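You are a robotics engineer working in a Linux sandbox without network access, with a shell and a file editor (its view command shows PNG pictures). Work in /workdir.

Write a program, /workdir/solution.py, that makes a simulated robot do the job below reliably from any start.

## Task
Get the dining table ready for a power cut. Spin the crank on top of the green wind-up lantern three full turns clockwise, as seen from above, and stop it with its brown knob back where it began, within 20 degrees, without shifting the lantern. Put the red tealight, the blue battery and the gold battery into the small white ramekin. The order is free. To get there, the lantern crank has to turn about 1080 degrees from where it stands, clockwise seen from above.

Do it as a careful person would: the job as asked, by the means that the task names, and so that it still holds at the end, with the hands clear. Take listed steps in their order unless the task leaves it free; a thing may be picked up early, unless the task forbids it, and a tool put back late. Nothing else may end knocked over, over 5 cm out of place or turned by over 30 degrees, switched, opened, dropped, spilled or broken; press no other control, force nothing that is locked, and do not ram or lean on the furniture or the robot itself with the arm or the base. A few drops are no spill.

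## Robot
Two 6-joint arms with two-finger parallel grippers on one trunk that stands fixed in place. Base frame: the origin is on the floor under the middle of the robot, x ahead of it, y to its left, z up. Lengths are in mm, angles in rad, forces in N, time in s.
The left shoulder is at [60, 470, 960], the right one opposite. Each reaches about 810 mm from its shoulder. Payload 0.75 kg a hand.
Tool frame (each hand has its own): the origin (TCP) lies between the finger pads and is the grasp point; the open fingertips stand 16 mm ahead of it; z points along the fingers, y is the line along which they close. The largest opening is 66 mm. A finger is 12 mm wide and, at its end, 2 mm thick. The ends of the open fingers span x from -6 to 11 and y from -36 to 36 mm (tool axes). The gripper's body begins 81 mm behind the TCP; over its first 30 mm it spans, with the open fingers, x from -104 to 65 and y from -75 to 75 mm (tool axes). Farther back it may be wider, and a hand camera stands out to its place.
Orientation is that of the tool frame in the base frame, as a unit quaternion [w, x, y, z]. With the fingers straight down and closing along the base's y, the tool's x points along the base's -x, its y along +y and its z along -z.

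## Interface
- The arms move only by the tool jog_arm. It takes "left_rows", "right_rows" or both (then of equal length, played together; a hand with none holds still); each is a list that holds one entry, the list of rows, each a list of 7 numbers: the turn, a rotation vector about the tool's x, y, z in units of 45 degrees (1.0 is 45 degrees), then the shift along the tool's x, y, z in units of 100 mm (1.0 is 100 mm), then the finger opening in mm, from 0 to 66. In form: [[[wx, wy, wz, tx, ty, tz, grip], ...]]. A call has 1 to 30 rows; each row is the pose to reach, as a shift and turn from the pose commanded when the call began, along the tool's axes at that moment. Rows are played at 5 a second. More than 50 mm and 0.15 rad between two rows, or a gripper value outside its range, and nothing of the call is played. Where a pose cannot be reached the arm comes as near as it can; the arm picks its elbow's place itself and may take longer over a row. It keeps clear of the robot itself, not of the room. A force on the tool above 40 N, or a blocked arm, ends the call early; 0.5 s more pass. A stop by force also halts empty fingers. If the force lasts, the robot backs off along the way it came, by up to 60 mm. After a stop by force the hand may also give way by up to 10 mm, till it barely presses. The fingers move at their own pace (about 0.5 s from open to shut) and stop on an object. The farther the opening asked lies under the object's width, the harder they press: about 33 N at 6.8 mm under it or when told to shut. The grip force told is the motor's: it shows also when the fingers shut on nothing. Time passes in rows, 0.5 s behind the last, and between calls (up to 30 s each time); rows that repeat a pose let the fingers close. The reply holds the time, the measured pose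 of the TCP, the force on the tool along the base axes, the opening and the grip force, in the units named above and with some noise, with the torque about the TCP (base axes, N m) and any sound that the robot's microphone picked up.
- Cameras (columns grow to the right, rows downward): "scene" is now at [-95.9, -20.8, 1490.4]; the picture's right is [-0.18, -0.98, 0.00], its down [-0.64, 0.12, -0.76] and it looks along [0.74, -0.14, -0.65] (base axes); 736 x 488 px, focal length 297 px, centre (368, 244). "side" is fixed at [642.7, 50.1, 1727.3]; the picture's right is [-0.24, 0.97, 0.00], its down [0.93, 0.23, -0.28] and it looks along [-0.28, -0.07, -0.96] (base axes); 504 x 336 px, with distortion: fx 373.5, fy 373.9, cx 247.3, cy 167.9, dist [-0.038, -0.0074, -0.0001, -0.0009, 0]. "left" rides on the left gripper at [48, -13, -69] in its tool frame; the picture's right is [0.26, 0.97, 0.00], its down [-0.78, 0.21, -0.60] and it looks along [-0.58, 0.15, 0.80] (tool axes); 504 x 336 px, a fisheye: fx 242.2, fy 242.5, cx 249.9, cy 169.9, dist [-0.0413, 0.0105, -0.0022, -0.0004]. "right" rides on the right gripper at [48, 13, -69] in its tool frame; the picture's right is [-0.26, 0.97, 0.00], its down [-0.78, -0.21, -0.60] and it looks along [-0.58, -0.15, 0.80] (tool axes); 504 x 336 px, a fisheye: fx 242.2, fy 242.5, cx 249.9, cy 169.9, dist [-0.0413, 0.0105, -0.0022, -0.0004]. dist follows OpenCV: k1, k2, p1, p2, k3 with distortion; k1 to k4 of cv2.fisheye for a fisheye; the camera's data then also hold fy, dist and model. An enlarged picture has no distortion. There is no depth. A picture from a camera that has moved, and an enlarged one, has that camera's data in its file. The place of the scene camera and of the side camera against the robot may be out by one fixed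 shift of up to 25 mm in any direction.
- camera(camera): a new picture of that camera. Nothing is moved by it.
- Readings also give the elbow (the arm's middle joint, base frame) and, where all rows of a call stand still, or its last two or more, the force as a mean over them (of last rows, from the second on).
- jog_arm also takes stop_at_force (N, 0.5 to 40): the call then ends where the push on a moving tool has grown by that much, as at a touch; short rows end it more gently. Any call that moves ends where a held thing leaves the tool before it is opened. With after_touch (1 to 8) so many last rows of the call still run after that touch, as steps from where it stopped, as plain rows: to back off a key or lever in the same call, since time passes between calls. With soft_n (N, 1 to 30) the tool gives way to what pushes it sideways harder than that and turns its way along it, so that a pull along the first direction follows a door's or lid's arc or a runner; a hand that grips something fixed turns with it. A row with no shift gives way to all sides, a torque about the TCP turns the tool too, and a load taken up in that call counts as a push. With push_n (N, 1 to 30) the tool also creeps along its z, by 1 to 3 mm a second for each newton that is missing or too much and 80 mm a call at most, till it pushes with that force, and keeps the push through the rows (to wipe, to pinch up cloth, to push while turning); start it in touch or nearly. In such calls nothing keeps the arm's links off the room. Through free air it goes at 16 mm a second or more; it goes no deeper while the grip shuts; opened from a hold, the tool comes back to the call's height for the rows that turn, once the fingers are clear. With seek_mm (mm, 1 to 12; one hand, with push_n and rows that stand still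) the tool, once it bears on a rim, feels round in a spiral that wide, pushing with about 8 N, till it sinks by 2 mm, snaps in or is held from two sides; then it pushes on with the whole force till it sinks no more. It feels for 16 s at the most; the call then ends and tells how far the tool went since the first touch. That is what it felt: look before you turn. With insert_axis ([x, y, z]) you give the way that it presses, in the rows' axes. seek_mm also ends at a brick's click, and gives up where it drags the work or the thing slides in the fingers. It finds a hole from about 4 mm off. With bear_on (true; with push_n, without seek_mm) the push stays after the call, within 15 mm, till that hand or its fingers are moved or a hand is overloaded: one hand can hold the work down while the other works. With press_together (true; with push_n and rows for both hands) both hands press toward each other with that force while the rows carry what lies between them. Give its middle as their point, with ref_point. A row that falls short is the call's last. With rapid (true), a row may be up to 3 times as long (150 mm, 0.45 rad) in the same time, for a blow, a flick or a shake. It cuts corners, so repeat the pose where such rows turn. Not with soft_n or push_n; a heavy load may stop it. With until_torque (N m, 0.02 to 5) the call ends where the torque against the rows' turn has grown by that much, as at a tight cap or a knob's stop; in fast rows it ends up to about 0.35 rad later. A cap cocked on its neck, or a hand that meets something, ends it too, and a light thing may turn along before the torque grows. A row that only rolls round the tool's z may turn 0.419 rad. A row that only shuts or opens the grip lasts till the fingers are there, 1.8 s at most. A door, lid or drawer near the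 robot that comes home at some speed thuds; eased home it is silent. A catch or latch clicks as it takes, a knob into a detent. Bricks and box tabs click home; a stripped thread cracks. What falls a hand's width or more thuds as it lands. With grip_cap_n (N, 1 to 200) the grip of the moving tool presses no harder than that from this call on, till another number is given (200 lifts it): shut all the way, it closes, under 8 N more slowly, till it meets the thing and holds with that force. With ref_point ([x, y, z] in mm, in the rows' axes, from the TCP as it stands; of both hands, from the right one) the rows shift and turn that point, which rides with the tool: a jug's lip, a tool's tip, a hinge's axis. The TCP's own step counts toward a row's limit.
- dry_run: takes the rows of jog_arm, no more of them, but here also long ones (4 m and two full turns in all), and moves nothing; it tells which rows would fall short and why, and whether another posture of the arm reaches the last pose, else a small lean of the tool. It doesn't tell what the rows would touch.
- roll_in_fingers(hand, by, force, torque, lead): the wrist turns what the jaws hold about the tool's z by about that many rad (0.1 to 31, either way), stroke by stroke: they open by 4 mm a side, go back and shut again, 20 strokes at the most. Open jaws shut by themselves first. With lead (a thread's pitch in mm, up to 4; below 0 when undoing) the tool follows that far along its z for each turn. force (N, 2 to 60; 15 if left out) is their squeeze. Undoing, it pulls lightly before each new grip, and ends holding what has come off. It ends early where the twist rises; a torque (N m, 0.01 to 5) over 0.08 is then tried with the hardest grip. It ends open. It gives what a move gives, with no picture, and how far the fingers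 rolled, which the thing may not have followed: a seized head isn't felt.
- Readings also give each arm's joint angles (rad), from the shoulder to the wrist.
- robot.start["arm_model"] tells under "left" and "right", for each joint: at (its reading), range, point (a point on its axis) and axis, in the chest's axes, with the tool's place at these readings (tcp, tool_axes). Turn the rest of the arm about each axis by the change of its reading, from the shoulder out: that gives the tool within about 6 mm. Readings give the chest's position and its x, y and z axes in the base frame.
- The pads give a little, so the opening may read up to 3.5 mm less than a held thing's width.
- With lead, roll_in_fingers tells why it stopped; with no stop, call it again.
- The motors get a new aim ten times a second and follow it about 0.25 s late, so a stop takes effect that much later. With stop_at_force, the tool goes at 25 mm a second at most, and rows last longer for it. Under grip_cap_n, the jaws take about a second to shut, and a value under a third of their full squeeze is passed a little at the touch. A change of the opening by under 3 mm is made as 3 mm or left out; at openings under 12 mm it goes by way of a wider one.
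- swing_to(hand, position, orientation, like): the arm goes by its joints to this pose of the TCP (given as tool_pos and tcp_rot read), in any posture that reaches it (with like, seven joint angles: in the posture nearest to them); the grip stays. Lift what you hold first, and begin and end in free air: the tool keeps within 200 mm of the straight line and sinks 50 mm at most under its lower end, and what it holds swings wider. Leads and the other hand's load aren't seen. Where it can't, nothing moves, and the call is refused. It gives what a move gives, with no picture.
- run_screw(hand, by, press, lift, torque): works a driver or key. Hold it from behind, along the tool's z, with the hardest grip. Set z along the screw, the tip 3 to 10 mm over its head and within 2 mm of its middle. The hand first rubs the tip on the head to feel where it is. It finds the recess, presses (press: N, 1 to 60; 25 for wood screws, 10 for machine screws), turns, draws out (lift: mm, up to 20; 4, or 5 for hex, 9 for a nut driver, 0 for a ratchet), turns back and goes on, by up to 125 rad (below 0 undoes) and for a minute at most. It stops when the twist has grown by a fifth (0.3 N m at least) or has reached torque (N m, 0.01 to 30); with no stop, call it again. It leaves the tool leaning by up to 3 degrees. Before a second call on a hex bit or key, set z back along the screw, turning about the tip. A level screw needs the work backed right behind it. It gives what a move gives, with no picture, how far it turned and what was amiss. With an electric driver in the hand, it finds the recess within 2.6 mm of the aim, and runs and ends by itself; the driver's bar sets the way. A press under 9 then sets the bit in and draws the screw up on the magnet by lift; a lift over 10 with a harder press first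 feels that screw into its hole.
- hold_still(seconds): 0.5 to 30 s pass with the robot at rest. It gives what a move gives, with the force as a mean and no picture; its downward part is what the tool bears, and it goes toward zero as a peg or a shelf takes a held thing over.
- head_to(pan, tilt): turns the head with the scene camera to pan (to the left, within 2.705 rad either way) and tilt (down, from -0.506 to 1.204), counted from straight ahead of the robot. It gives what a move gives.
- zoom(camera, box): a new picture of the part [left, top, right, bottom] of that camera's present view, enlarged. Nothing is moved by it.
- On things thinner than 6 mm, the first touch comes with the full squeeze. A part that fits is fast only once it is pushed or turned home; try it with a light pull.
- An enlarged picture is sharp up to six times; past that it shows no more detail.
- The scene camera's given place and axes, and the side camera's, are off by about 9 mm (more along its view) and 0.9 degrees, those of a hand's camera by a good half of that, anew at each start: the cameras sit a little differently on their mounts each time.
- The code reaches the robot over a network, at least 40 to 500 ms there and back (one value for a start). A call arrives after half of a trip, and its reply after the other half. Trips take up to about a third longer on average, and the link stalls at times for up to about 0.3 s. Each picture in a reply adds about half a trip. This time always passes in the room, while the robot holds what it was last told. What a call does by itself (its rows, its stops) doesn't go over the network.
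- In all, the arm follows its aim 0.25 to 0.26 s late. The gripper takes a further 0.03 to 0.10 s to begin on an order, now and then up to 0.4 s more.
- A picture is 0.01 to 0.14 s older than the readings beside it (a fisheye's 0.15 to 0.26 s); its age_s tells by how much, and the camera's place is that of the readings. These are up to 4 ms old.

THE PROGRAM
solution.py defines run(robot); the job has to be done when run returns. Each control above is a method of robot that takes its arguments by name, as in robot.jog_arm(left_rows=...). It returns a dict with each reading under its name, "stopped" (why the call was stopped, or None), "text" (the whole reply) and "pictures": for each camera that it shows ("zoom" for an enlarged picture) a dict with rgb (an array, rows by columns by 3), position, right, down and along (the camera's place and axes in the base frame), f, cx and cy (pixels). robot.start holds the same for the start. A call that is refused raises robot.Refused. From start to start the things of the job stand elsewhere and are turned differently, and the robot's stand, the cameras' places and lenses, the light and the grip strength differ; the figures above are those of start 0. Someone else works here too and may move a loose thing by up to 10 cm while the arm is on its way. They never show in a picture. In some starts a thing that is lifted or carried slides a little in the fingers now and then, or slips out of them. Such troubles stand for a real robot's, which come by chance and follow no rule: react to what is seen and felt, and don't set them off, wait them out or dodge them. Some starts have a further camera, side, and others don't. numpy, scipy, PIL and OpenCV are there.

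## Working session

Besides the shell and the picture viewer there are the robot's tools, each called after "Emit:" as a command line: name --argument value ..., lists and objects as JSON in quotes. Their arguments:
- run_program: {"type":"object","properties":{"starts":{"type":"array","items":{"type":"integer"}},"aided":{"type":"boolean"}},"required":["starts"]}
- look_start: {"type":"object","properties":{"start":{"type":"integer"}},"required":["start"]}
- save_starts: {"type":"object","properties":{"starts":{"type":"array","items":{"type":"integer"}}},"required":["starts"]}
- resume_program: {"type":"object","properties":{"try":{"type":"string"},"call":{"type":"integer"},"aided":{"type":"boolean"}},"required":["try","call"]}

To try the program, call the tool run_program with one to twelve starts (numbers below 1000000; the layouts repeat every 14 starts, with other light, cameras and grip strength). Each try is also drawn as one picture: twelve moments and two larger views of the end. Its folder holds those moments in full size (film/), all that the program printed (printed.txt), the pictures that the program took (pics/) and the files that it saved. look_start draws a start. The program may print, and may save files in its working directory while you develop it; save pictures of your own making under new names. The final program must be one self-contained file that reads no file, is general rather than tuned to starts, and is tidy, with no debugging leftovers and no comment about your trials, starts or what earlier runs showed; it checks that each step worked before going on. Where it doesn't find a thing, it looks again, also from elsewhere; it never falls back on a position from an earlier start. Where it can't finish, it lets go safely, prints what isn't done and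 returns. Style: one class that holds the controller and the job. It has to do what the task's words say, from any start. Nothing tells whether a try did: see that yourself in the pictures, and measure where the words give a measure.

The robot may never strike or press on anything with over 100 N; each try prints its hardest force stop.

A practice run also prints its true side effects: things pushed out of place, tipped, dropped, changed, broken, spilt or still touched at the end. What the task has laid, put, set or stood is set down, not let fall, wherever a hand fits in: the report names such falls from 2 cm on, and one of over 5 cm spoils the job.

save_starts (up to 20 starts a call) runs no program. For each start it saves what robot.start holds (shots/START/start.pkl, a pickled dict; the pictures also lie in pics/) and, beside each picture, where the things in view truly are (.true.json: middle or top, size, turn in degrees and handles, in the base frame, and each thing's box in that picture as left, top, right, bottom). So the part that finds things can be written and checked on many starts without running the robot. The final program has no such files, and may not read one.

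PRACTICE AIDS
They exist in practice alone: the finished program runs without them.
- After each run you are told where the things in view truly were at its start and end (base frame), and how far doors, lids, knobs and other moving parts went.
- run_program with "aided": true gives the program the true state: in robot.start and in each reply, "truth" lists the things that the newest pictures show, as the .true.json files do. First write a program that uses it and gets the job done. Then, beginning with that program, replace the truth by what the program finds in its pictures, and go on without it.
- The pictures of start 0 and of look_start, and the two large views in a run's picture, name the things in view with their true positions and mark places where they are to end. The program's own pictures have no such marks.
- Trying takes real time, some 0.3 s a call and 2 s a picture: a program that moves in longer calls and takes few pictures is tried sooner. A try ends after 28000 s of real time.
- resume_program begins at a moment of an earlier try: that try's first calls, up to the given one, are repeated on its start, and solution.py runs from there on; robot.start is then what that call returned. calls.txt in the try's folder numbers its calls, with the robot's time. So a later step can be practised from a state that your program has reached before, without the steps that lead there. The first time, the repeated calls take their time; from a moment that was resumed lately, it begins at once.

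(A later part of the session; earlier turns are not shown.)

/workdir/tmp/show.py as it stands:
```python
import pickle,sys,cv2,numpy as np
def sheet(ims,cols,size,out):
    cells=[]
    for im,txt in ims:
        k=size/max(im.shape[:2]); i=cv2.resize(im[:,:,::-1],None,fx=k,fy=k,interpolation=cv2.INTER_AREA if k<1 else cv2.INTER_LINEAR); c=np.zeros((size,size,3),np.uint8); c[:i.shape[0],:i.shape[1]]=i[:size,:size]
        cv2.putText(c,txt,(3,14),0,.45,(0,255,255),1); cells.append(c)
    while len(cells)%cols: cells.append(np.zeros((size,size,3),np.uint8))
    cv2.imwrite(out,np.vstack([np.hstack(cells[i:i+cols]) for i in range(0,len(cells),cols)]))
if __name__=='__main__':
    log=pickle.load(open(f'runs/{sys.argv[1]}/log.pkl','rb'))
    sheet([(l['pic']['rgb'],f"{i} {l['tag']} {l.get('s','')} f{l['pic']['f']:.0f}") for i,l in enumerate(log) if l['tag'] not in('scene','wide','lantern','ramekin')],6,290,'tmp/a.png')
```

View /workdir/runs/011_start0/film.png

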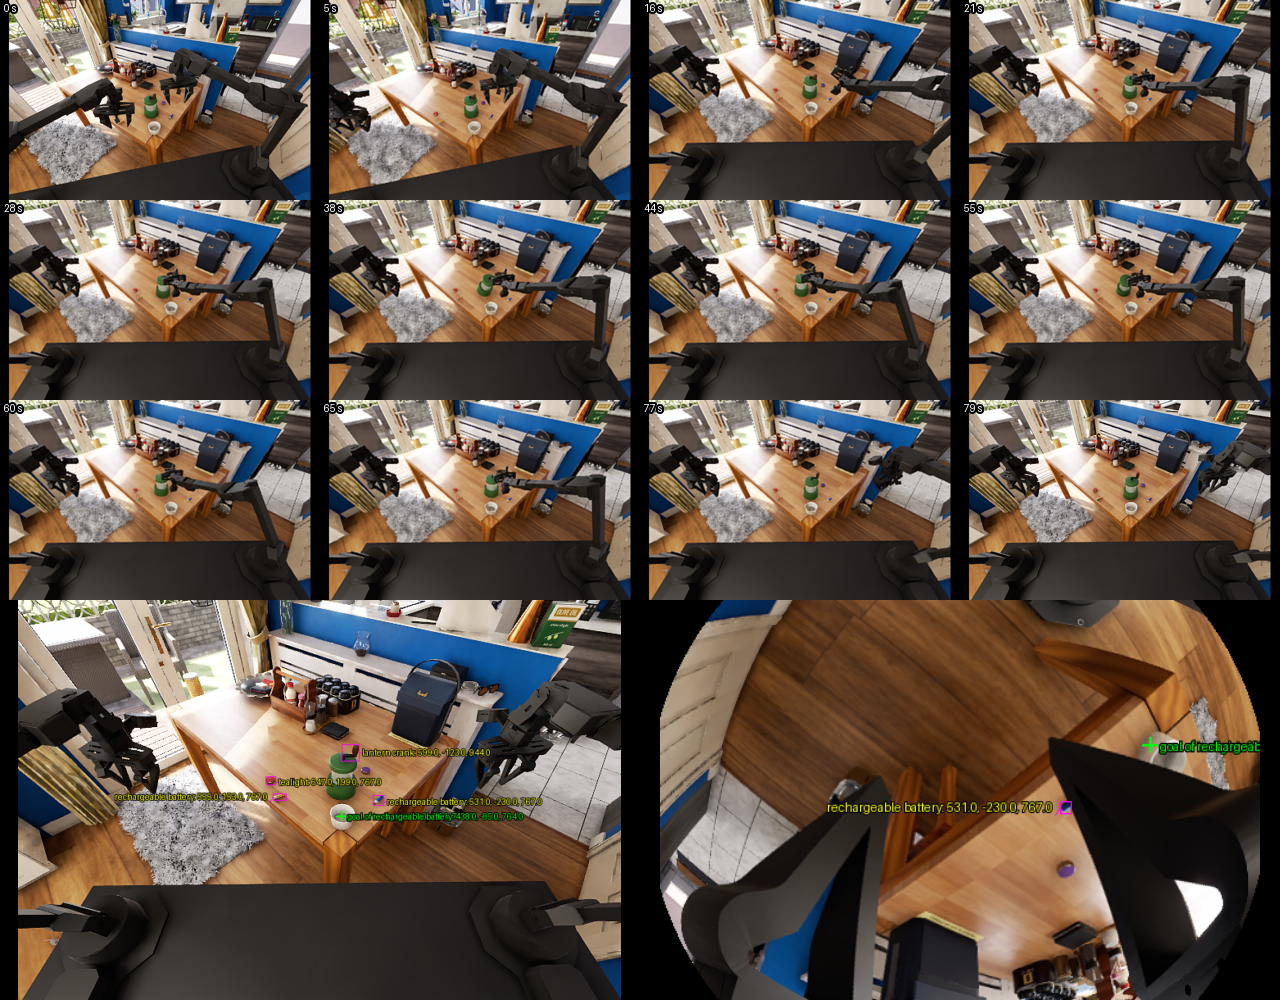

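```bash
cd /workdir && head -c 700 runs/011_start0/printed.txt; ls runs/011_start0/pics runs/011_start0/film
```

```text
{'name': 'lantern crank', 'centre': [586.0, -107.0, 944.0], 'handles': [[580.0, -113.0, 955.0]], 'moves': 'turns', 'axis': [0.0, 0.0, -1.0], 'pivot': [608.0, -85.0, 910.0], 'now': 0.0, 'shut_open': [0.0, 360.0]}
at [-2.2 -0.3  0.5]
gripped [-3.7  0.4 -0.6] 32.0 0.1 [8.2, 7.1, -7.7]
45 e rad -3.8 tan -5.6 z 0.4 F [-12.6 -15.1   5. ] w 22.0
90 e rad -4.1 tan 0.4 z 1.4 F [-16.1 -17.    4.6] w 21.8 piv [ 5. 52.  1.] [('moves', 'turns'), ('now', -29.7), ('shut_open', [0.0, 360.0])]
135 e rad 1.3 tan -1.8 z 2.3 F [-17.  -15.6   5.4] w 22.0
180 e rad 2.3 tan -11.2 z 2.3 F [-18.5  -9.6   6. ] w 21.8 piv [29. 65.  2.] [('moves', 'turns'), ('now', -53.8), ('shut_open', [0.0, 360.0])]
225 e rad -5.0 taruns/011_start0/film:
00_0s.png
01_5s.png
02_16s.png
03_21s.png
04_28s.png
05_38s.png
06_44s.png
07_55s.png
08_60s.png
09_65s.png
10_77s.png
11_79s.png

runs/011_start0/pics:
000_left.json
000_left.png
000_right.json
000_right.png
000_scene.json
000_scene.png
000_side.json
000_side.png
007_scene.json
007_scene.png
016_right.json
016_right.png
018_right.json
018_right.png
022_right.json
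022_right.png
025_right.json
025_right.png
029_right.json
029_right.png
033_right.json
033_right.png
036_right.json
036_right.png
040_right.json
040_right.png
044_right.json
044_right.png
047_right.json
047_right.png
051_right.json
051_right.png
055_right.json
055_right.png
058_right.json
058_right.png
062_right.json
062_right.png
```

```bash
cd /workdir && python3 - <<'EOF'
import sys; sys.path.insert(0,'tmp')
from show import sheet
import cv2
ims=[(cv2.imread(f'runs/011_start0/pics/{n}_right.png')[:,:,::-1][0:336,84:420],n) for n in ('016','018','022','025','029','033')]
sheet(ims,3,500,'tmp/a.png')
EOF
```

```text
(no output)
```

View /workdir/tmp/a.png

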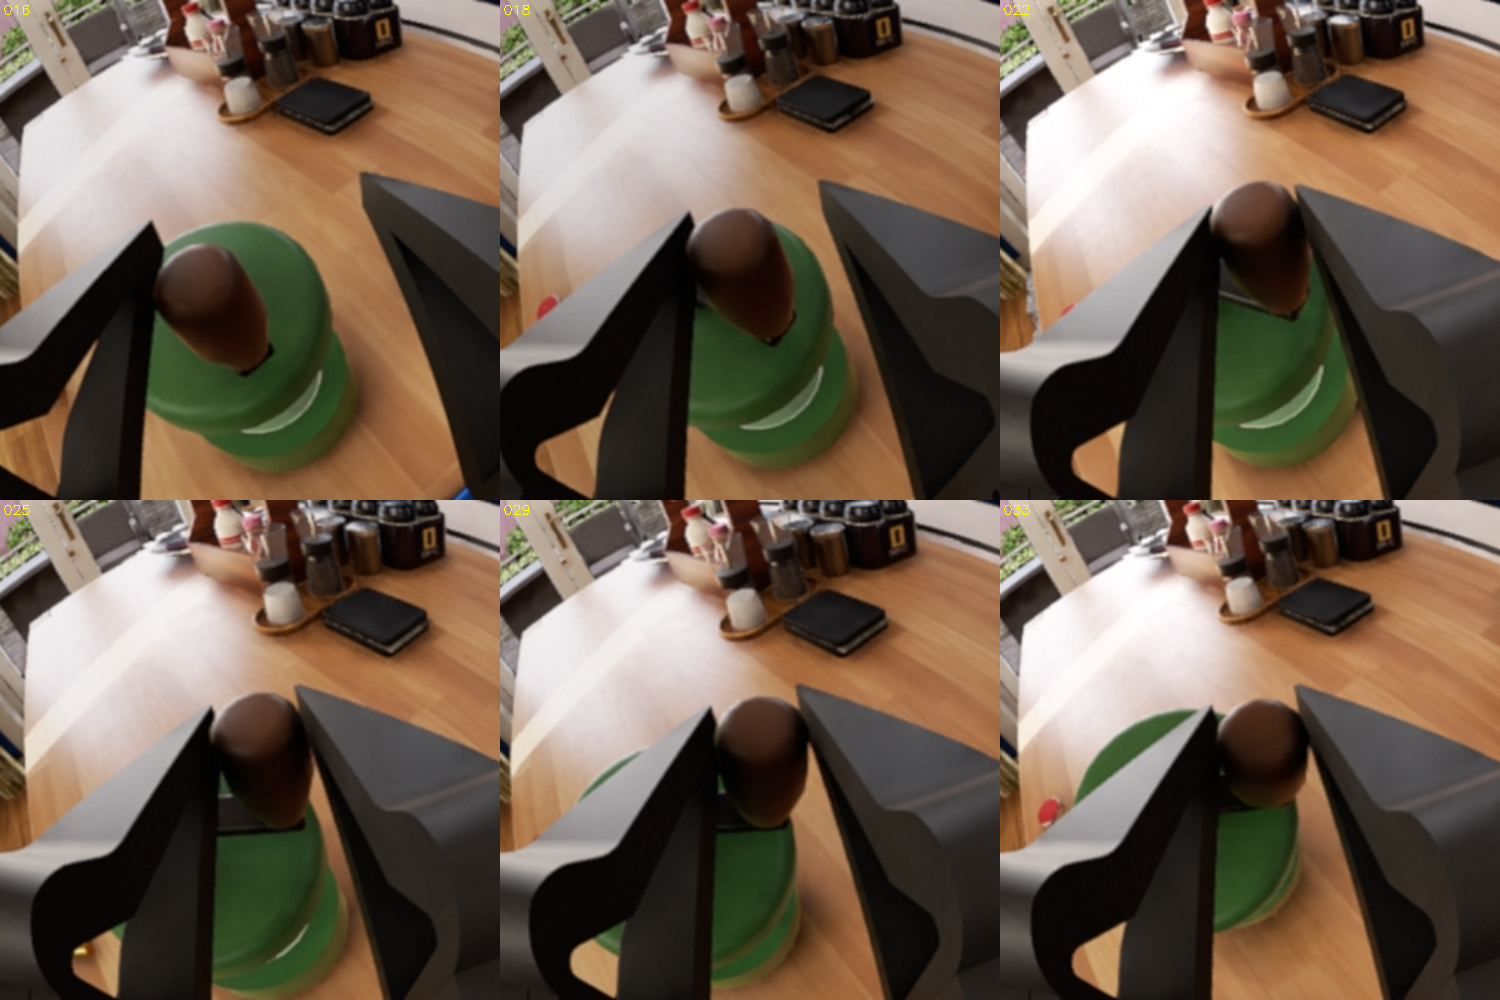

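```bash
cd /workdir && cat core.py exp6.py > solution.py && python3 -m py_compile solution.py
```

```text
(no output)
```

Emit:
run_program --starts '[1]' --aided true

```text
start 1: the program ran to its end; ended at 94 s after 66 calls; force stops 0; side effects: none; picture: runs/012_start1/film.png
truly, at the start (base frame, mm): lantern crank middle [586.0, -36.0, 944.0], turned to 0.0 degrees (shut 0.0, open 360.0); tealight middle [648.0, 117.0, 767.0], turned 156.0 degrees; ramekin top [438.0, -14.0, 764.0], turned -135.0 degrees; rechargeable battery middle [534.0, -118.0, 767.0], turned -74.0 degrees; rechargeable battery middle [424.0, 67.0, 767.0], turned 54.0 degrees; ramekin middle [438.0, -14.0, 783.0], turned -135.0 degrees; wind-up lantern middle [608.0, -14.0, 835.0], turned -135.0 degrees
truly, at the end (base frame, mm): lantern crank middle [586.0, -36.0, 944.0], turned to 0.0 degrees (shut 0.0, open 360.0); tealight middle [648.0, 117.0, 767.0], turned 156.0 degrees; ramekin top [438.0, -14.0, 764.0], turned -135.0 degrees; rechargeable battery middle [534.0, -118.0, 767.0], turned -74.0 degrees; rechargeable battery middle [381.0, 37.0, 767.0], turned 53.0 degrees
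truly, parts that move: lantern crank turns from 0 (shut) to 360 (open) degrees: 0 at the start, 0 to 0 on the way, 0 at the end; salt mill top turns from 0 (shut) to 360 (open) degrees: 0 at the start, 0 to 0 on the way, 0 at the end; wallet flap turns from 0 (shut) to 175 (open) degrees: -0 at the start, -0 to -0 on the way, -0 at the end
l 22 [30.  0.]; l 14 [-15.  -4.]; r 18 [-15.   4.];
```

Emit:
run_program --starts '[2,3,5,6,7,8,9,10,11,12,13]' --aided true

```text
start 2: the program ran to its end; ended at 105 s after 68 calls; force stops 0; side effects: none; picture: runs/013_start2/film.png
truly, at the start (base frame, mm): lantern crank middle [586.0, -36.0, 944.0], turned to 0.0 degrees (shut 0.0, open 360.0); tealight middle [650.0, 275.0, 767.0], turned 149.0 degrees; ramekin top [438.0, -14.0, 764.0], turned -135.0 degrees; rechargeable battery middle [617.0, -240.0, 767.0], turned 154.0 degrees; rechargeable battery middle [545.0, 81.0, 767.0], turned -158.0 degrees; ramekin middle [438.0, -14.0, 783.0], turned -135.0 degrees; wind-up lantern middle [608.0, -14.0, 835.0], turned -135.0 degrees
truly, at the end (base frame, mm): lantern crank middle [586.0, -36.0, 944.0], turned to 0.0 degrees (shut 0.0, open 360.0); tealight middle [650.0, 275.0, 767.0], turned 149.0 degrees; ramekin top [438.0, -14.0, 764.0], turned -135.0 degrees; rechargeable battery middle [617.0, -240.0, 767.0], turned 154.0 degrees; rechargeable battery middle [545.0, 81.0, 767.0], turned -158.0 degrees
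truly, parts that move: lantern crank turns from 0 (shut) to 360 (open) degrees: 0 at the start, 0 to 0 on the way, 0 at the end; salt mill top turns from 0 (shut) to 360 (open) degrees: 0 at the start, 0 to 0 on the way, 0 at the end; lunch bag flap turns from 0 (shut) to 140 (open) degrees: -0 at the start, -0 to -0 on the way, -0 at the end; wallet flap turns from 0 (shut) to 175 (open) degrees: -0 at the start, -0 to -0 on the way, -0 at the end
l 140 [15.  0.]; l 12 [  5. -20.]; r 83 [10.  4.];

start 3: the program ran to its end; ended at 109 s after 67 calls; force stops 0; side effects: none; picture: runs/013_start3/film.png
truly, at the start (base frame, mm): lantern crank middle [551.0, -71.0, 944.0], turned to 0.0 degrees (shut 0.0, open 360.0); tealight middle [533.0, 188.0, 767.0], turned -39.0 degrees; ramekin top [403.0, -49.0, 764.0], turned -135.0 degrees; rechargeable battery middle [482.0, -207.0, 767.0], turned 14.0 degrees; rechargeable battery middle [433.0, 61.0, 767.0], turned 142.0 degrees; ramekin middle [403.0, -49.0, 783.0], turned -135.0 degrees; wind-up lantern middle [573.0, -49.0, 835.0], turned -135.0 degrees
truly, at the end (base frame, mm): lantern crank middle [551.0, -71.0, 944.0], turned to 0.0 degrees (shut 0.0, open 360.0); tealight middle [533.0, 188.0, 767.0], turned -39.0 degrees; ramekin top [403.0, -49.0, 764.0], turned -135.0 degrees; rechargeable battery middle [482.0, -207.0, 767.0], turned 14.0 degrees; rechargeable battery middle [433.0, 61.0, 767.0], turned 142.0 degrees
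truly, parts that move: lantern crank turns from 0 (shut) to 360 (open) degrees: 0 at the start, 0 to 0 on the way, 0 at the end
l 92 [0. 0.]; l 28 [10.  0.]; r 45 [0. 0.];

start 5: the program ran to its end; ended at 90 s after 70 calls; force stops 0; side effects: none; picture: runs/013_start5/film.png
truly, at the start (base frame, mm): lantern crank middle [551.0, -1.0, 944.0], turned to 0.0 degrees (shut 0.0, open 360.0); tealight middle [489.0, 113.0, 767.0], turned 176.0 degrees; ramekin top [403.0, 21.0, 764.0], turned -135.0 degrees; rechargeable battery middle [540.0, -199.0, 767.0], turned -82.0 degrees; rechargeable battery middle [502.0, 195.0, 767.0], turned -94.0 degrees; ramekin middle [403.0, 21.0, 783.0], turned -135.0 degrees; wind-up lantern middle [573.0, 21.0, 835.0], turned -135.0 degrees
truly, at the end (base frame, mm): lantern crank middle [551.0, -1.0, 944.0], turned to 0.0 degrees (shut 0.0, open 360.0); tealight middle [489.0, 113.0, 767.0], turned 176.0 degrees; ramekin top [403.0, 21.0, 764.0], turned -135.0 degrees; rechargeable battery middle [540.0, -199.0, 767.0], turned -82.0 degrees; rechargeable battery middle [502.0, 195.0, 767.0], turned -94.0 degrees
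truly, parts that move: lantern crank turns from 0 (shut) to 360 (open) degrees: 0 at the start, 0 to 0 on the way, 0 at the end
l 21 [15.  8.]; l 25 [0. 0.]; r 51 [0. 0.];

start 6: the program ran to its end; ended at 114 s after 71 calls; force stops 0; side effects: none; picture: runs/013_start6/film.png
truly, at the start (base frame, mm): lantern crank middle [551.0, -71.0, 944.0], turned to 0.0 degrees (shut 0.0, open 360.0); tealight middle [597.0, 109.0, 767.0], turned 118.0 degrees; ramekin top [403.0, -49.0, 764.0], turned -135.0 degrees; rechargeable battery middle [552.0, -160.0, 767.0], turned 153.0 degrees; rechargeable battery middle [535.0, 190.0, 767.0], turned -132.0 degrees; ramekin middle [403.0, -49.0, 783.0], turned -135.0 degrees; wind-up lantern middle [573.0, -49.0, 835.0], turned -135.0 degrees
truly, at the end (base frame, mm): lantern crank middle [551.0, -71.0, 944.0], turned to 0.0 degrees (shut 0.0, open 360.0); tealight middle [526.0, 57.0, 767.0], turned 120.0 degrees; ramekin top [403.0, -49.0, 764.0], turned -135.0 degrees; rechargeable battery middle [552.0, -160.0, 767.0], turned 153.0 degrees; rechargeable battery middle [535.0, 190.0, 767.0], turned -132.0 degrees
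truly, parts that move: lantern crank turns from 0 (shut) to 360 (open) degrees: 0 at the start, 0 to 0 on the way, 0 at the end; salt mill top turns from 0 (shut) to 360 (open) degrees: 0 at the start, 0 to 0 on the way, 0 at the end; wallet flap turns from 0 (shut) to 175 (open) degrees: -0 at the start, -0 to -0 on the way, -0 at the end
l 30 [20.  0.]; l 50 [0. 0.]; r 13 [-15.  20.];

start 7: the program ran to its end; ended at 108 s after 72 calls; force stops 0; side effects: none; picture: runs/013_start7/film.png
truly, at the start (base frame, mm): lantern crank middle [551.0, -1.0, 944.0], turned to 0.0 degrees (shut 0.0, open 360.0); tealight middle [581.0, 153.0, 767.0], turned -126.0 degrees; ramekin top [403.0, 21.0, 764.0], turned -135.0 degrees; rechargeable battery middle [465.0, -129.0, 767.0], turned 102.0 degrees; rechargeable battery middle [444.0, 83.0, 767.0], turned -29.0 degrees; ramekin middle [403.0, 21.0, 783.0], turned -135.0 degrees; wind-up lantern middle [573.0, 21.0, 835.0], turned -135.0 degrees
truly, at the end (base frame, mm): lantern crank middle [551.0, -1.0, 944.0], turned to 0.0 degrees (shut 0.0, open 360.0); tealight middle [581.0, 153.0, 767.0], turned -126.0 degrees; ramekin top [403.0, 21.0, 764.0], turned -135.0 degrees; rechargeable battery middle [465.0, -129.0, 767.0], turned 102.0 degrees; rechargeable battery middle [444.0, 83.0, 767.0], turned -29.0 degrees
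truly, parts that move: lantern crank turns from 0 (shut) to 360 (open) degrees: 0 at the start, 0 to 0 on the way, 0 at the end; salt mill top turns from 0 (shut) to 360 (open) degrees: 0 at the start, 0 to 0 on the way, 0 at the end; wallet flap turns from 0 (shut) to 175 (open) degrees: -0 at the start, -0 to -0 on the way, -0 at the end
l 27 [15. -8.]; l 4 [ 15. -12.]; r 46 [0. 0.];

start 8: the program ran to its end; ended at 95 s after 67 calls; force stops 0; side effects: none; picture: runs/013_start8/film.png
truly, at the start (base frame, mm): lantern crank middle [551.0, -71.0, 944.0], turned to 0.0 degrees (shut 0.0, open 360.0); tealight middle [525.0, 94.0, 767.0], turned -131.0 degrees; ramekin top [403.0, -49.0, 764.0], turned -135.0 degrees; rechargeable battery middle [622.0, -249.0, 767.0], turned -149.0 degrees; rechargeable battery middle [459.0, 104.0, 767.0], turned -152.0 degrees; ramekin middle [403.0, -49.0, 783.0], turned -135.0 degrees; wind-up lantern middle [573.0, -49.0, 835.0], turned -135.0 degrees
truly, at the end (base frame, mm): lantern crank middle [551.0, -71.0, 944.0], turned to 0.0 degrees (shut 0.0, open 360.0); tealight middle [525.0, 94.0, 767.0], turned -131.0 degrees; ramekin top [403.0, -49.0, 764.0], turned -135.0 degrees; rechargeable battery middle [622.0, -249.0, 767.0], turned -149.0 degrees; rechargeable battery middle [459.0, 104.0, 767.0], turned -152.0 degrees
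truly, parts that move: lantern crank turns from 0 (shut) to 360 (open) degrees: 0 at the start, 0 to 0 on the way, 0 at the end; lunch bag flap turns from 0 (shut) to 140 (open) degrees: -0 at the start, -0 to -0 on the way, -0 at the end; wallet flap turns from 0 (shut) to 175 (open) degrees: -0 at the start, -0 to -0 on the way, -0 at the end; lunch bag strap turns from 0 (shut) to 90 (open) degrees: -8 at the start, -8 to -8 on the way, -8 at the end
l 24 [10.  0.]; l 23 [0. 0.]; r 68 [10.  0.];

start 9: the program ran to its end; ended at 102 s after 66 calls; force stops 0; side effects: none; picture: runs/013_start9/film.png
truly, at the start (base frame, mm): lantern crank middle [586.0, 35.0, 944.0], turned to 0.0 degrees (shut 0.0, open 360.0); tealight middle [595.0, 235.0, 767.0], turned 70.0 degrees; ramekin top [438.0, 57.0, 764.0], turned -135.0 degrees; rechargeable battery middle [514.0, -66.0, 767.0], turned 175.0 degrees; rechargeable battery middle [487.0, 168.0, 767.0], turned -156.0 degrees; ramekin middle [438.0, 57.0, 783.0], turned -135.0 degrees; wind-up lantern middle [608.0, 57.0, 835.0], turned -135.0 degrees
truly, at the end (base frame, mm): lantern crank middle [586.0, 35.0, 944.0], turned to 0.0 degrees (shut 0.0, open 360.0); tealight middle [595.0, 235.0, 767.0], turned 70.0 degrees; ramekin top [438.0, 57.0, 764.0], turned -135.0 degrees; rechargeable battery middle [514.0, -66.0, 767.0], turned 175.0 degrees; rechargeable battery middle [487.0, 168.0, 767.0], turned -156.0 degrees
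truly, parts that move: lantern crank turns from 0 (shut) to 360 (open) degrees: 0 at the start, 0 to 0 on the way, 0 at the end; salt mill top turns from 0 (shut) to 360 (open) degrees: 0 at the start, 0 to 0 on the way, 0 at the end
l 38 [5. 0.]; l 23 [5. 0.]; r 27 [10.  4.];

start 10: the program ran to its end; ended at 88 s after 66 calls; force stops 0; side effects: none; picture: runs/013_start10/film.png
truly, at the start (base frame, mm): lantern crank middle [586.0, -107.0, 944.0], turned to 0.0 degrees (shut 0.0, open 360.0); tealight middle [609.0, 131.0, 767.0], turned 51.0 degrees; ramekin top [438.0, -85.0, 764.0], turned -135.0 degrees; rechargeable battery middle [552.0, -204.0, 767.0], turned 35.0 degrees; rechargeable battery middle [457.0, 27.0, 767.0], turned 115.0 degrees; ramekin middle [438.0, -85.0, 783.0], turned -135.0 degrees; wind-up lantern middle [608.0, -85.0, 835.0], turned -135.0 degrees
truly, at the end (base frame, mm): lantern crank middle [586.0, -107.0, 944.0], turned to 0.0 degrees (shut 0.0, open 360.0); tealight middle [609.0, 131.0, 767.0], turned 51.0 degrees; ramekin top [438.0, -85.0, 764.0], turned -135.0 degrees; rechargeable battery middle [552.0, -204.0, 767.0], turned 35.0 degrees; rechargeable battery middle [457.0, 27.0, 767.0], turned 115.0 degrees
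truly, parts that move: lantern crank turns from 0 (shut) to 360 (open) degrees: 0 at the start, 0 to 0 on the way, 0 at the end
l 91 [20.  0.]; l 41 [10.  0.]; r 18 [-10.  -4.];

start 11: the program ran to its end; ended at 85 s after 66 calls; force stops 0; side effects: none; picture: runs/013_start11/film.png
truly, at the start (base frame, mm): lantern crank middle [586.0, -36.0, 944.0], turned to 0.0 degrees (shut 0.0, open 360.0); tealight middle [537.0, 152.0, 767.0], turned 61.0 degrees; ramekin top [438.0, -14.0, 764.0], turned -135.0 degrees; rechargeable battery middle [540.0, -172.0, 767.0], turned 108.0 degrees; rechargeable battery middle [554.0, 87.0, 767.0], turned -161.0 degrees; ramekin middle [438.0, -14.0, 783.0], turned -135.0 degrees; wind-up lantern middle [608.0, -14.0, 835.0], turned -135.0 degrees
truly, at the end (base frame, mm): lantern crank middle [586.0, -36.0, 944.0], turned to 0.0 degrees (shut 0.0, open 360.0); tealight middle [537.0, 152.0, 767.0], turned 61.0 degrees; ramekin top [438.0, -14.0, 764.0], turned -135.0 degrees; rechargeable battery middle [540.0, -172.0, 767.0], turned 108.0 degrees; rechargeable battery middle [554.0, 87.0, 767.0], turned -161.0 degrees
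truly, parts that move: lantern crank turns from 0 (shut) to 360 (open) degrees: 0 at the start, 0 to 0 on the way, 0 at the end
l 24 [5. 0.]; l 6 [  5. -16.]; r 34 [0. 0.];

start 12: the program ran to its end; ended at 96 s after 69 calls; force stops 0; side effects: none; picture: runs/013_start12/film.png
truly, at the start (base frame, mm): lantern crank middle [586.0, -107.0, 944.0], turned to 0.0 degrees (shut 0.0, open 360.0); tealight middle [549.0, 120.0, 767.0], turned 123.0 degrees; ramekin top [438.0, -85.0, 764.0], turned -135.0 degrees; rechargeable battery middle [619.0, -195.0, 767.0], turned 44.0 degrees; rechargeable battery middle [515.0, -11.0, 767.0], turned -44.0 degrees; ramekin middle [438.0, -85.0, 783.0], turned -135.0 degrees; wind-up lantern middle [608.0, -85.0, 835.0], turned -135.0 degrees
truly, at the end (base frame, mm): lantern crank middle [586.0, -107.0, 944.0], turned to 0.0 degrees (shut 0.0, open 360.0); tealight middle [549.0, 120.0, 767.0], turned 123.0 degrees; ramekin top [438.0, -85.0, 764.0], turned -135.0 degrees; rechargeable battery middle [619.0, -195.0, 767.0], turned 44.0 degrees; rechargeable battery middle [515.0, -11.0, 767.0], turned -44.0 degrees
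truly, parts that move: lantern crank turns from 0 (shut) to 360 (open) degrees: 0 at the start, 0 to 0 on the way, 0 at the end; wallet flap turns from 0 (shut) to 175 (open) degrees: -0 at the start, -0 to -0 on the way, -0 at the end
l 70 [10.  0.]; l 15 [30.  0.]; r 18 [-25.  -4.];

start 13: the program ran to its end; ended at 101 s after 69 calls; force stops 0; side effects: none; picture: runs/013_start13/film.png
truly, at the start (base frame, mm): lantern crank middle [586.0, -36.0, 944.0], turned to 0.0 degrees (shut 0.0, open 360.0); tealight middle [679.0, 204.0, 767.0], turned -90.0 degrees; ramekin top [438.0, -14.0, 764.0], turned -135.0 degrees; rechargeable battery middle [574.0, -218.0, 767.0], turned -80.0 degrees; rechargeable battery middle [453.0, 95.0, 767.0], turned -69.0 degrees; ramekin middle [438.0, -14.0, 783.0], turned -135.0 degrees; wind-up lantern middle [608.0, -14.0, 835.0], turned -135.0 degrees
truly, at the end (base frame, mm): lantern crank middle [586.0, -36.0, 944.0], turned to 0.0 degrees (shut 0.0, open 360.0); tealight middle [679.0, 204.0, 767.0], turned -90.0 degrees; ramekin top [438.0, -14.0, 764.0], turned -135.0 degrees; rechargeable battery middle [574.0, -218.0, 767.0], turned -80.0 degrees; rechargeable battery middle [453.0, 95.0, 767.0], turned -69.0 degrees
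truly, parts that move: lantern crank turns from 0 (shut) to 360 (open) degrees: 0 at the start, 0 to 0 on the way, 0 at the end; salt mill top turns from 0 (shut) to 360 (open) degrees: 0 at the start, 0 to 0 on the way, 0 at the end; wallet flap turns from 0 (shut) to 175 (open) degrees: -0 at the start, -0 to -0 on the way, -0 at the end
l 94 [25.  0.]; l 32 [0. 0.]; r 45 [5. 0.];
```

```bash
cd /workdir && python3 tmp/show.py 013_start7 && python3 - <<'EOF'
import pickle,glob,sys
sys.path.insert(0,'tmp')
from show import sheet
runs=sorted(glob.glob('runs/01[23]_start*'),key=lambda s:int(s.split('start')[1]))
ims=[]
for r in runs:
    log=pickle.load(open(r+'/log.pkl','rb'))
    l=[l for l in log if l['tag']=='wide'][0]; ims.append((l['pic']['rgb'],r[5:]+' f%.0f'%l['pic']['f']))
print(ims[0][0].shape)
import cv2,numpy as np
cells=[cv2.resize(i[:,:,::-1],(480,320),interpolation=cv2.INTER_AREA) for i,t in ims]
cv2.imwrite('tmp/b.png',np.vstack([np.hstack(cells[i:i+4]) for i in range(0,12,4)]))
EOF
```

```text
(488, 736, 3)
```

View /workdir/tmp/a.png

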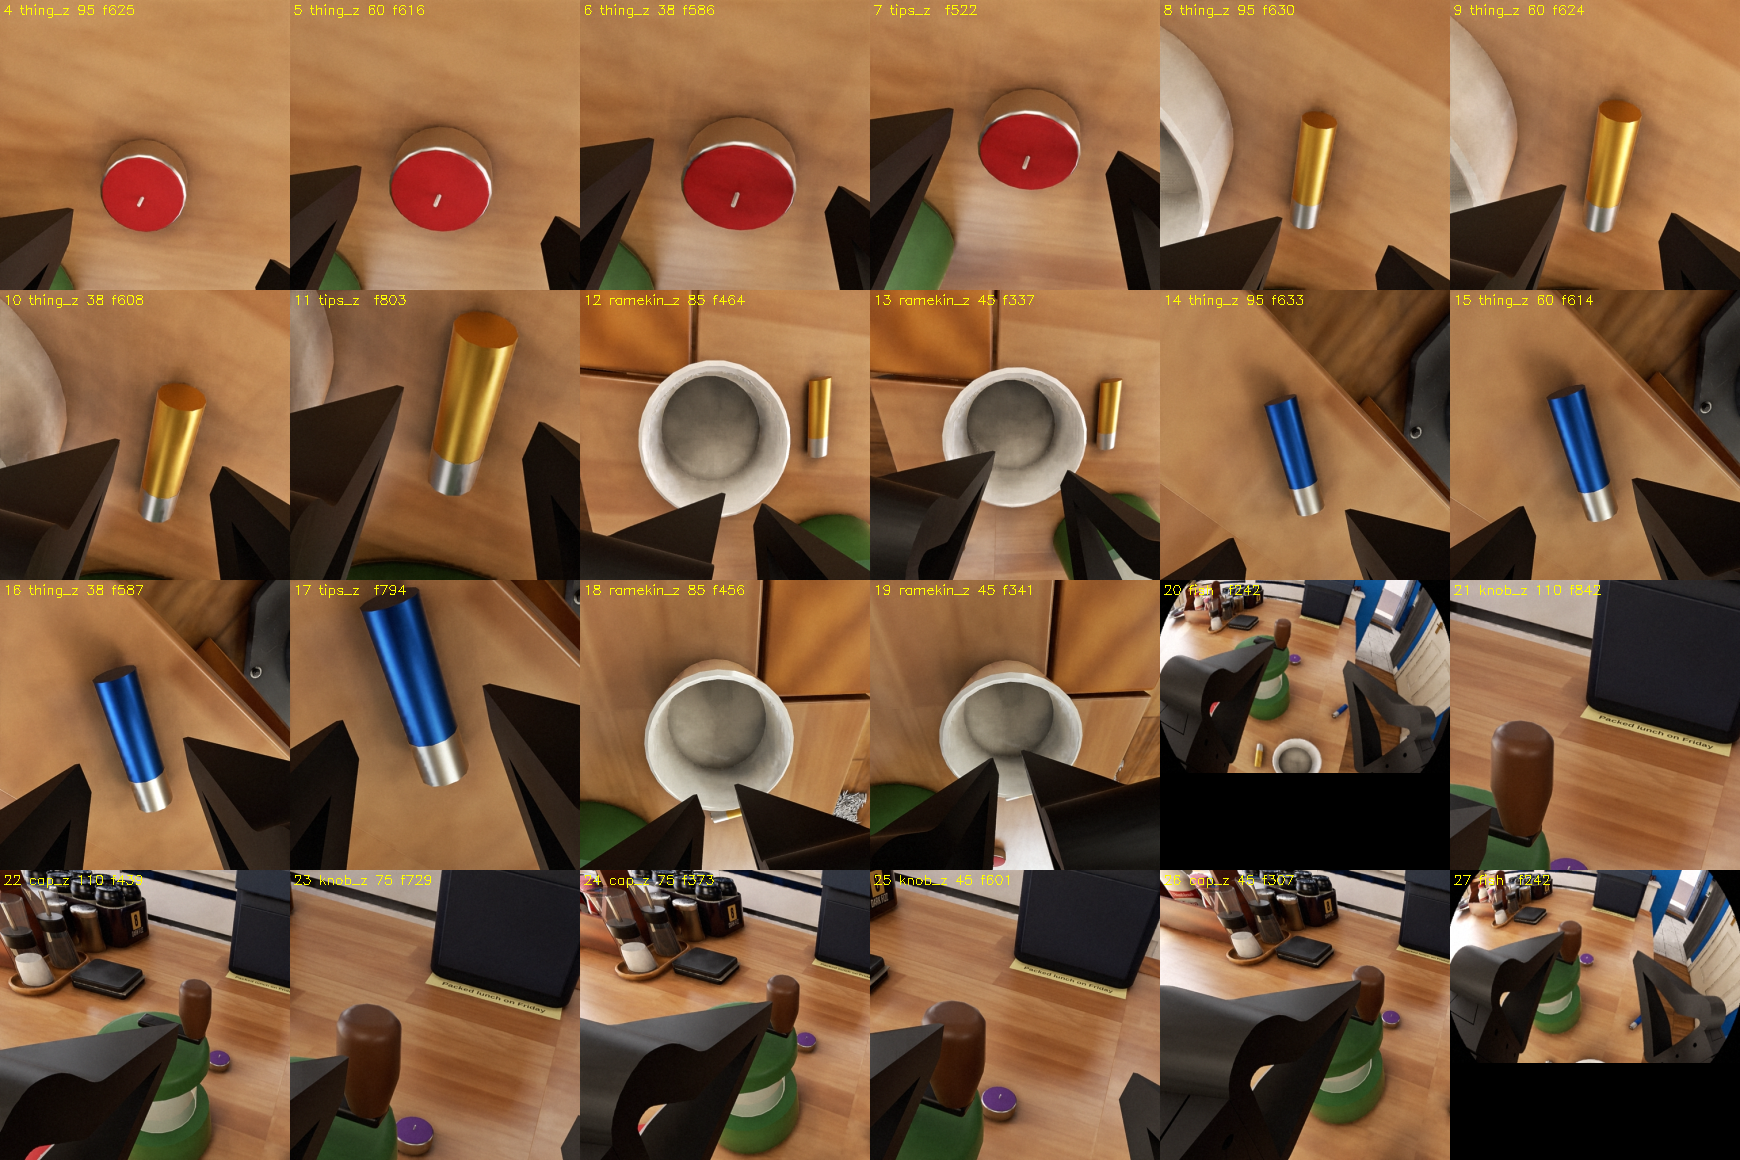

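View /workdir/tmp/b.png

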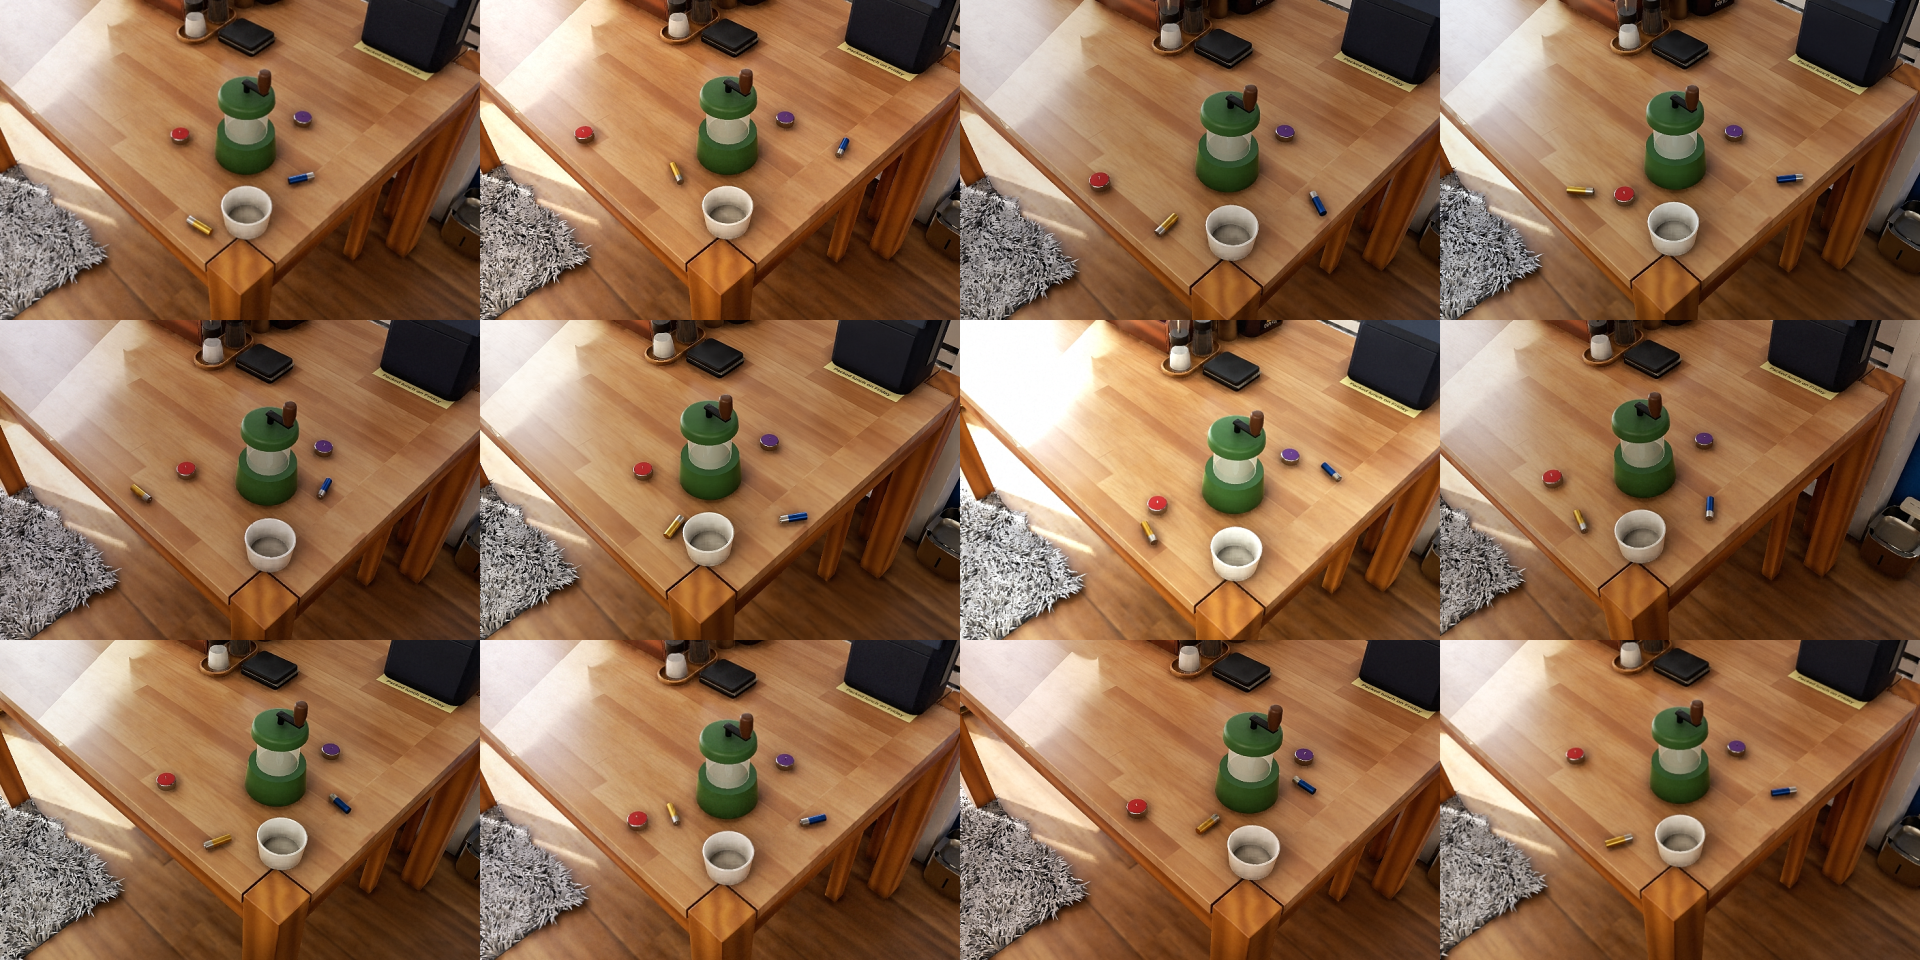

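```bash
cd /workdir && cat > tmp/data.py <<'EOF'
import pickle,glob,sys,numpy as np,cv2
sys.path.insert(0,'/workdir/tmp'); sys.path.insert(0,'/workdir')
from show import sheet
from scipy.spatial.transform import Rotation as Rot
np.set_printoptions(precision=1,suppress=True,linewidth=170)
def logs(pattern='runs/01[23]_start*'):
    runs=sorted(glob.glob('/workdir/'+pattern),key=lambda s:int(s.split('start')[1]))
    return {int(r.split('start')[1]):pickle.load(open(r+'/log.pkl','rb')) for r in runs}
def tool(l):
    h=l['hand']; w,x,y,z=l['now'][h+'_tcp_rot']; return np.array(l['now'][h+'_tool_pos']),Rot.from_quat([x,y,z,w]).as_matrix()
EOF
python3 - <<'EOF'
import sys; sys.path.insert(0,'tmp')
from data import *
L=logs(); ims=[]
for s in (1,8,5,12):
    for l in L[s]:
        if l['tag']=='tips_z':
            im=(255*(l['pic']['rgb']/255.)**0.6).astype(np.uint8); ims.append((im,f"{s} {l['hand']} {l['now'][l['hand']+'_width']}"))
sheet(ims,4,440,'tmp/a.png')
print(L[1][7]['pic'].keys())
EOF
```

```text
dict_keys(['position', 'right', 'down', 'along', 'f', 'cx', 'cy', 'age_s', 'rgb'])
```

View /workdir/tmp/a.png

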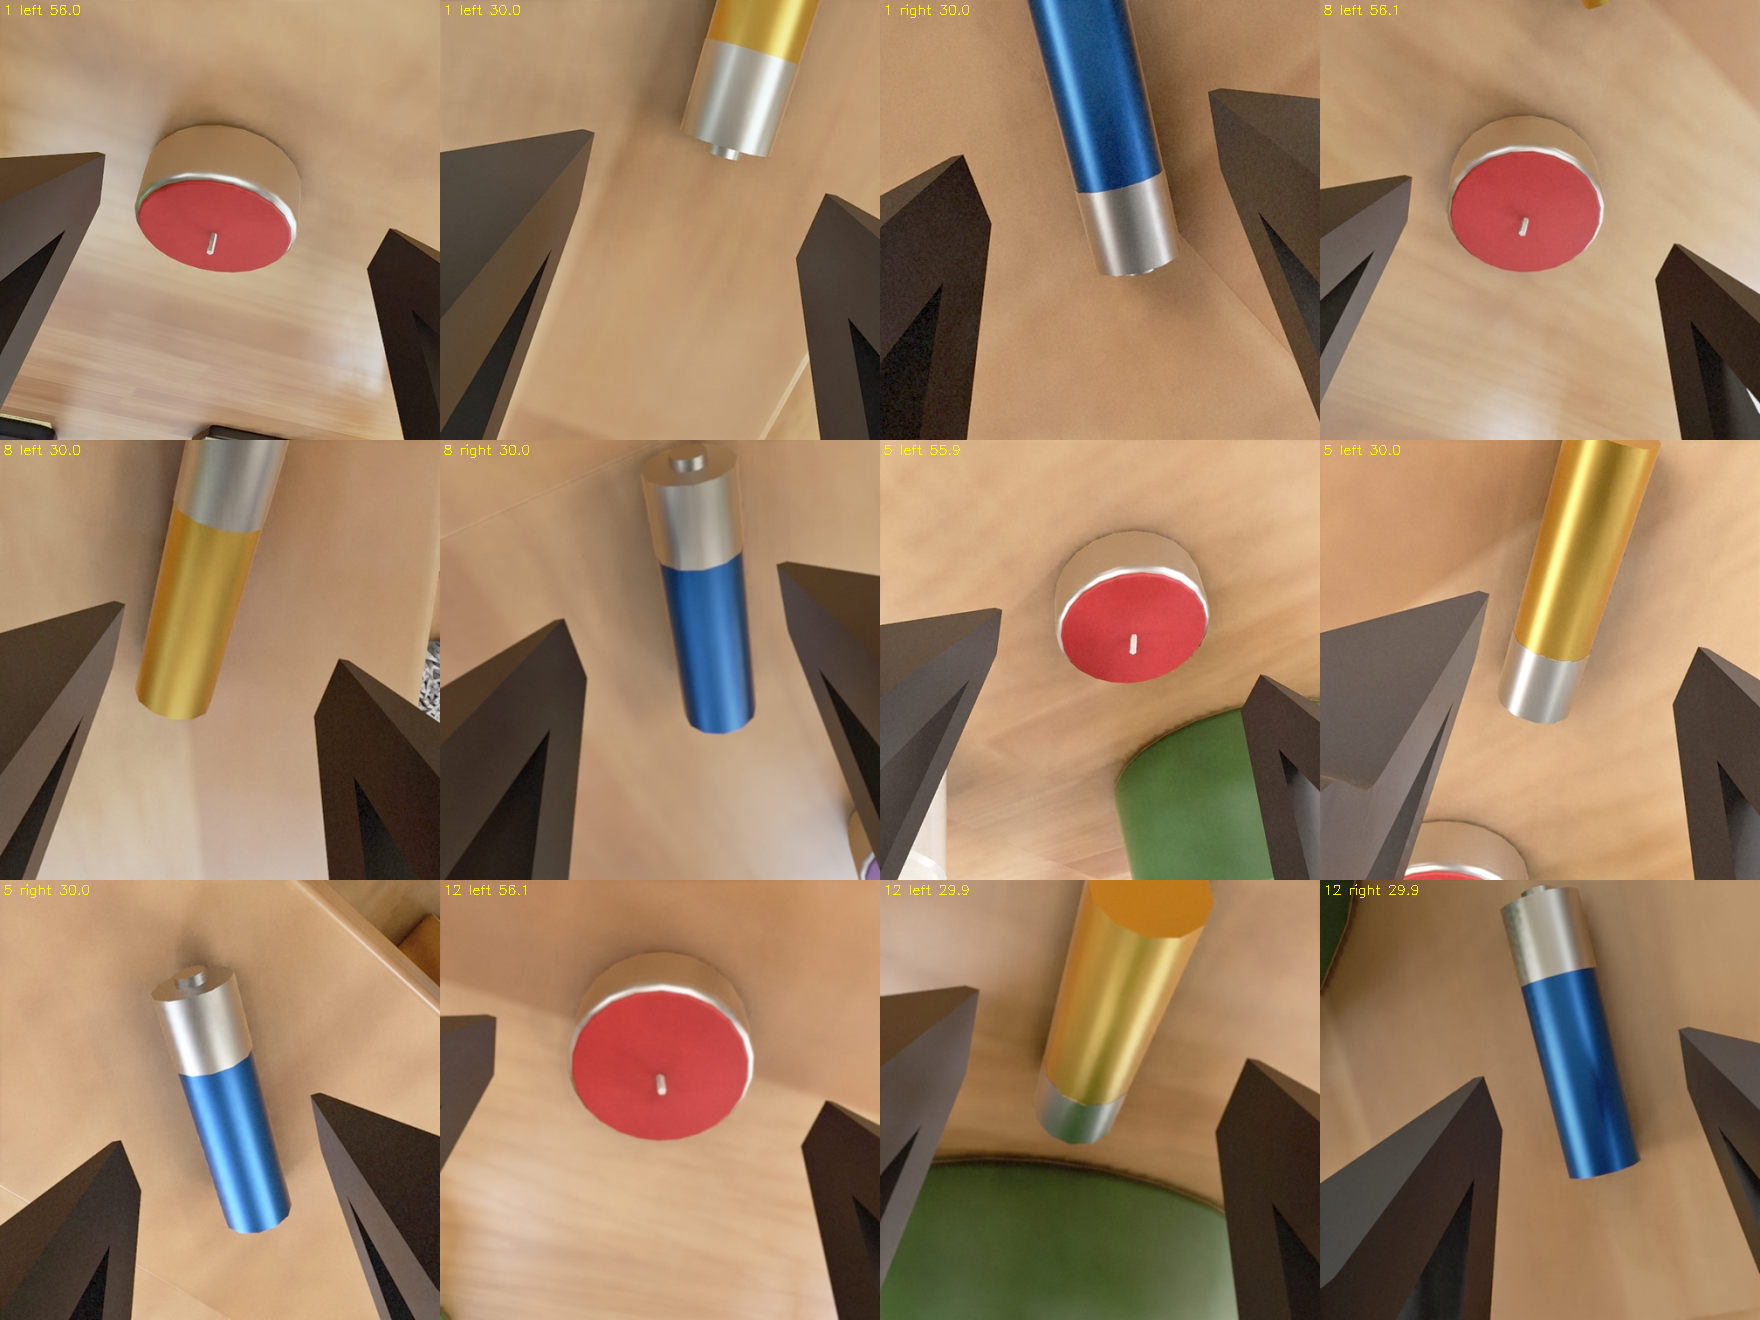

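```bash
cd /workdir && python3 - <<'EOF'
import sys; sys.path.insert(0,'tmp')
from data import *
L=logs(); ims=[]; ims2=[]
for s in L:
    l=[l for l in L[s] if l['tag']=='thing_z'][4]
    rgb=l['pic']['rgb']; f=cv2.GaussianBlur(rgb.astype(np.float32),(0,0),1.2)+3
    r,g,b=f[...,0],f[...,1],f[...,2]
    # log chroma
    u=np.log(g/b); v=np.log(r/g)
    gold=u-1.0*v
    gold-=np.median(gold)
    ims.append((rgb,str(s))); ims.append((np.dstack([np.clip(gold*200+50,0,255).astype(np.uint8)]*3),'med %s'%np.median(rgb.reshape(-1,3),0)))
sheet(ims,8,240,'tmp/a.png')
EOF
```

```text
(no output)
```

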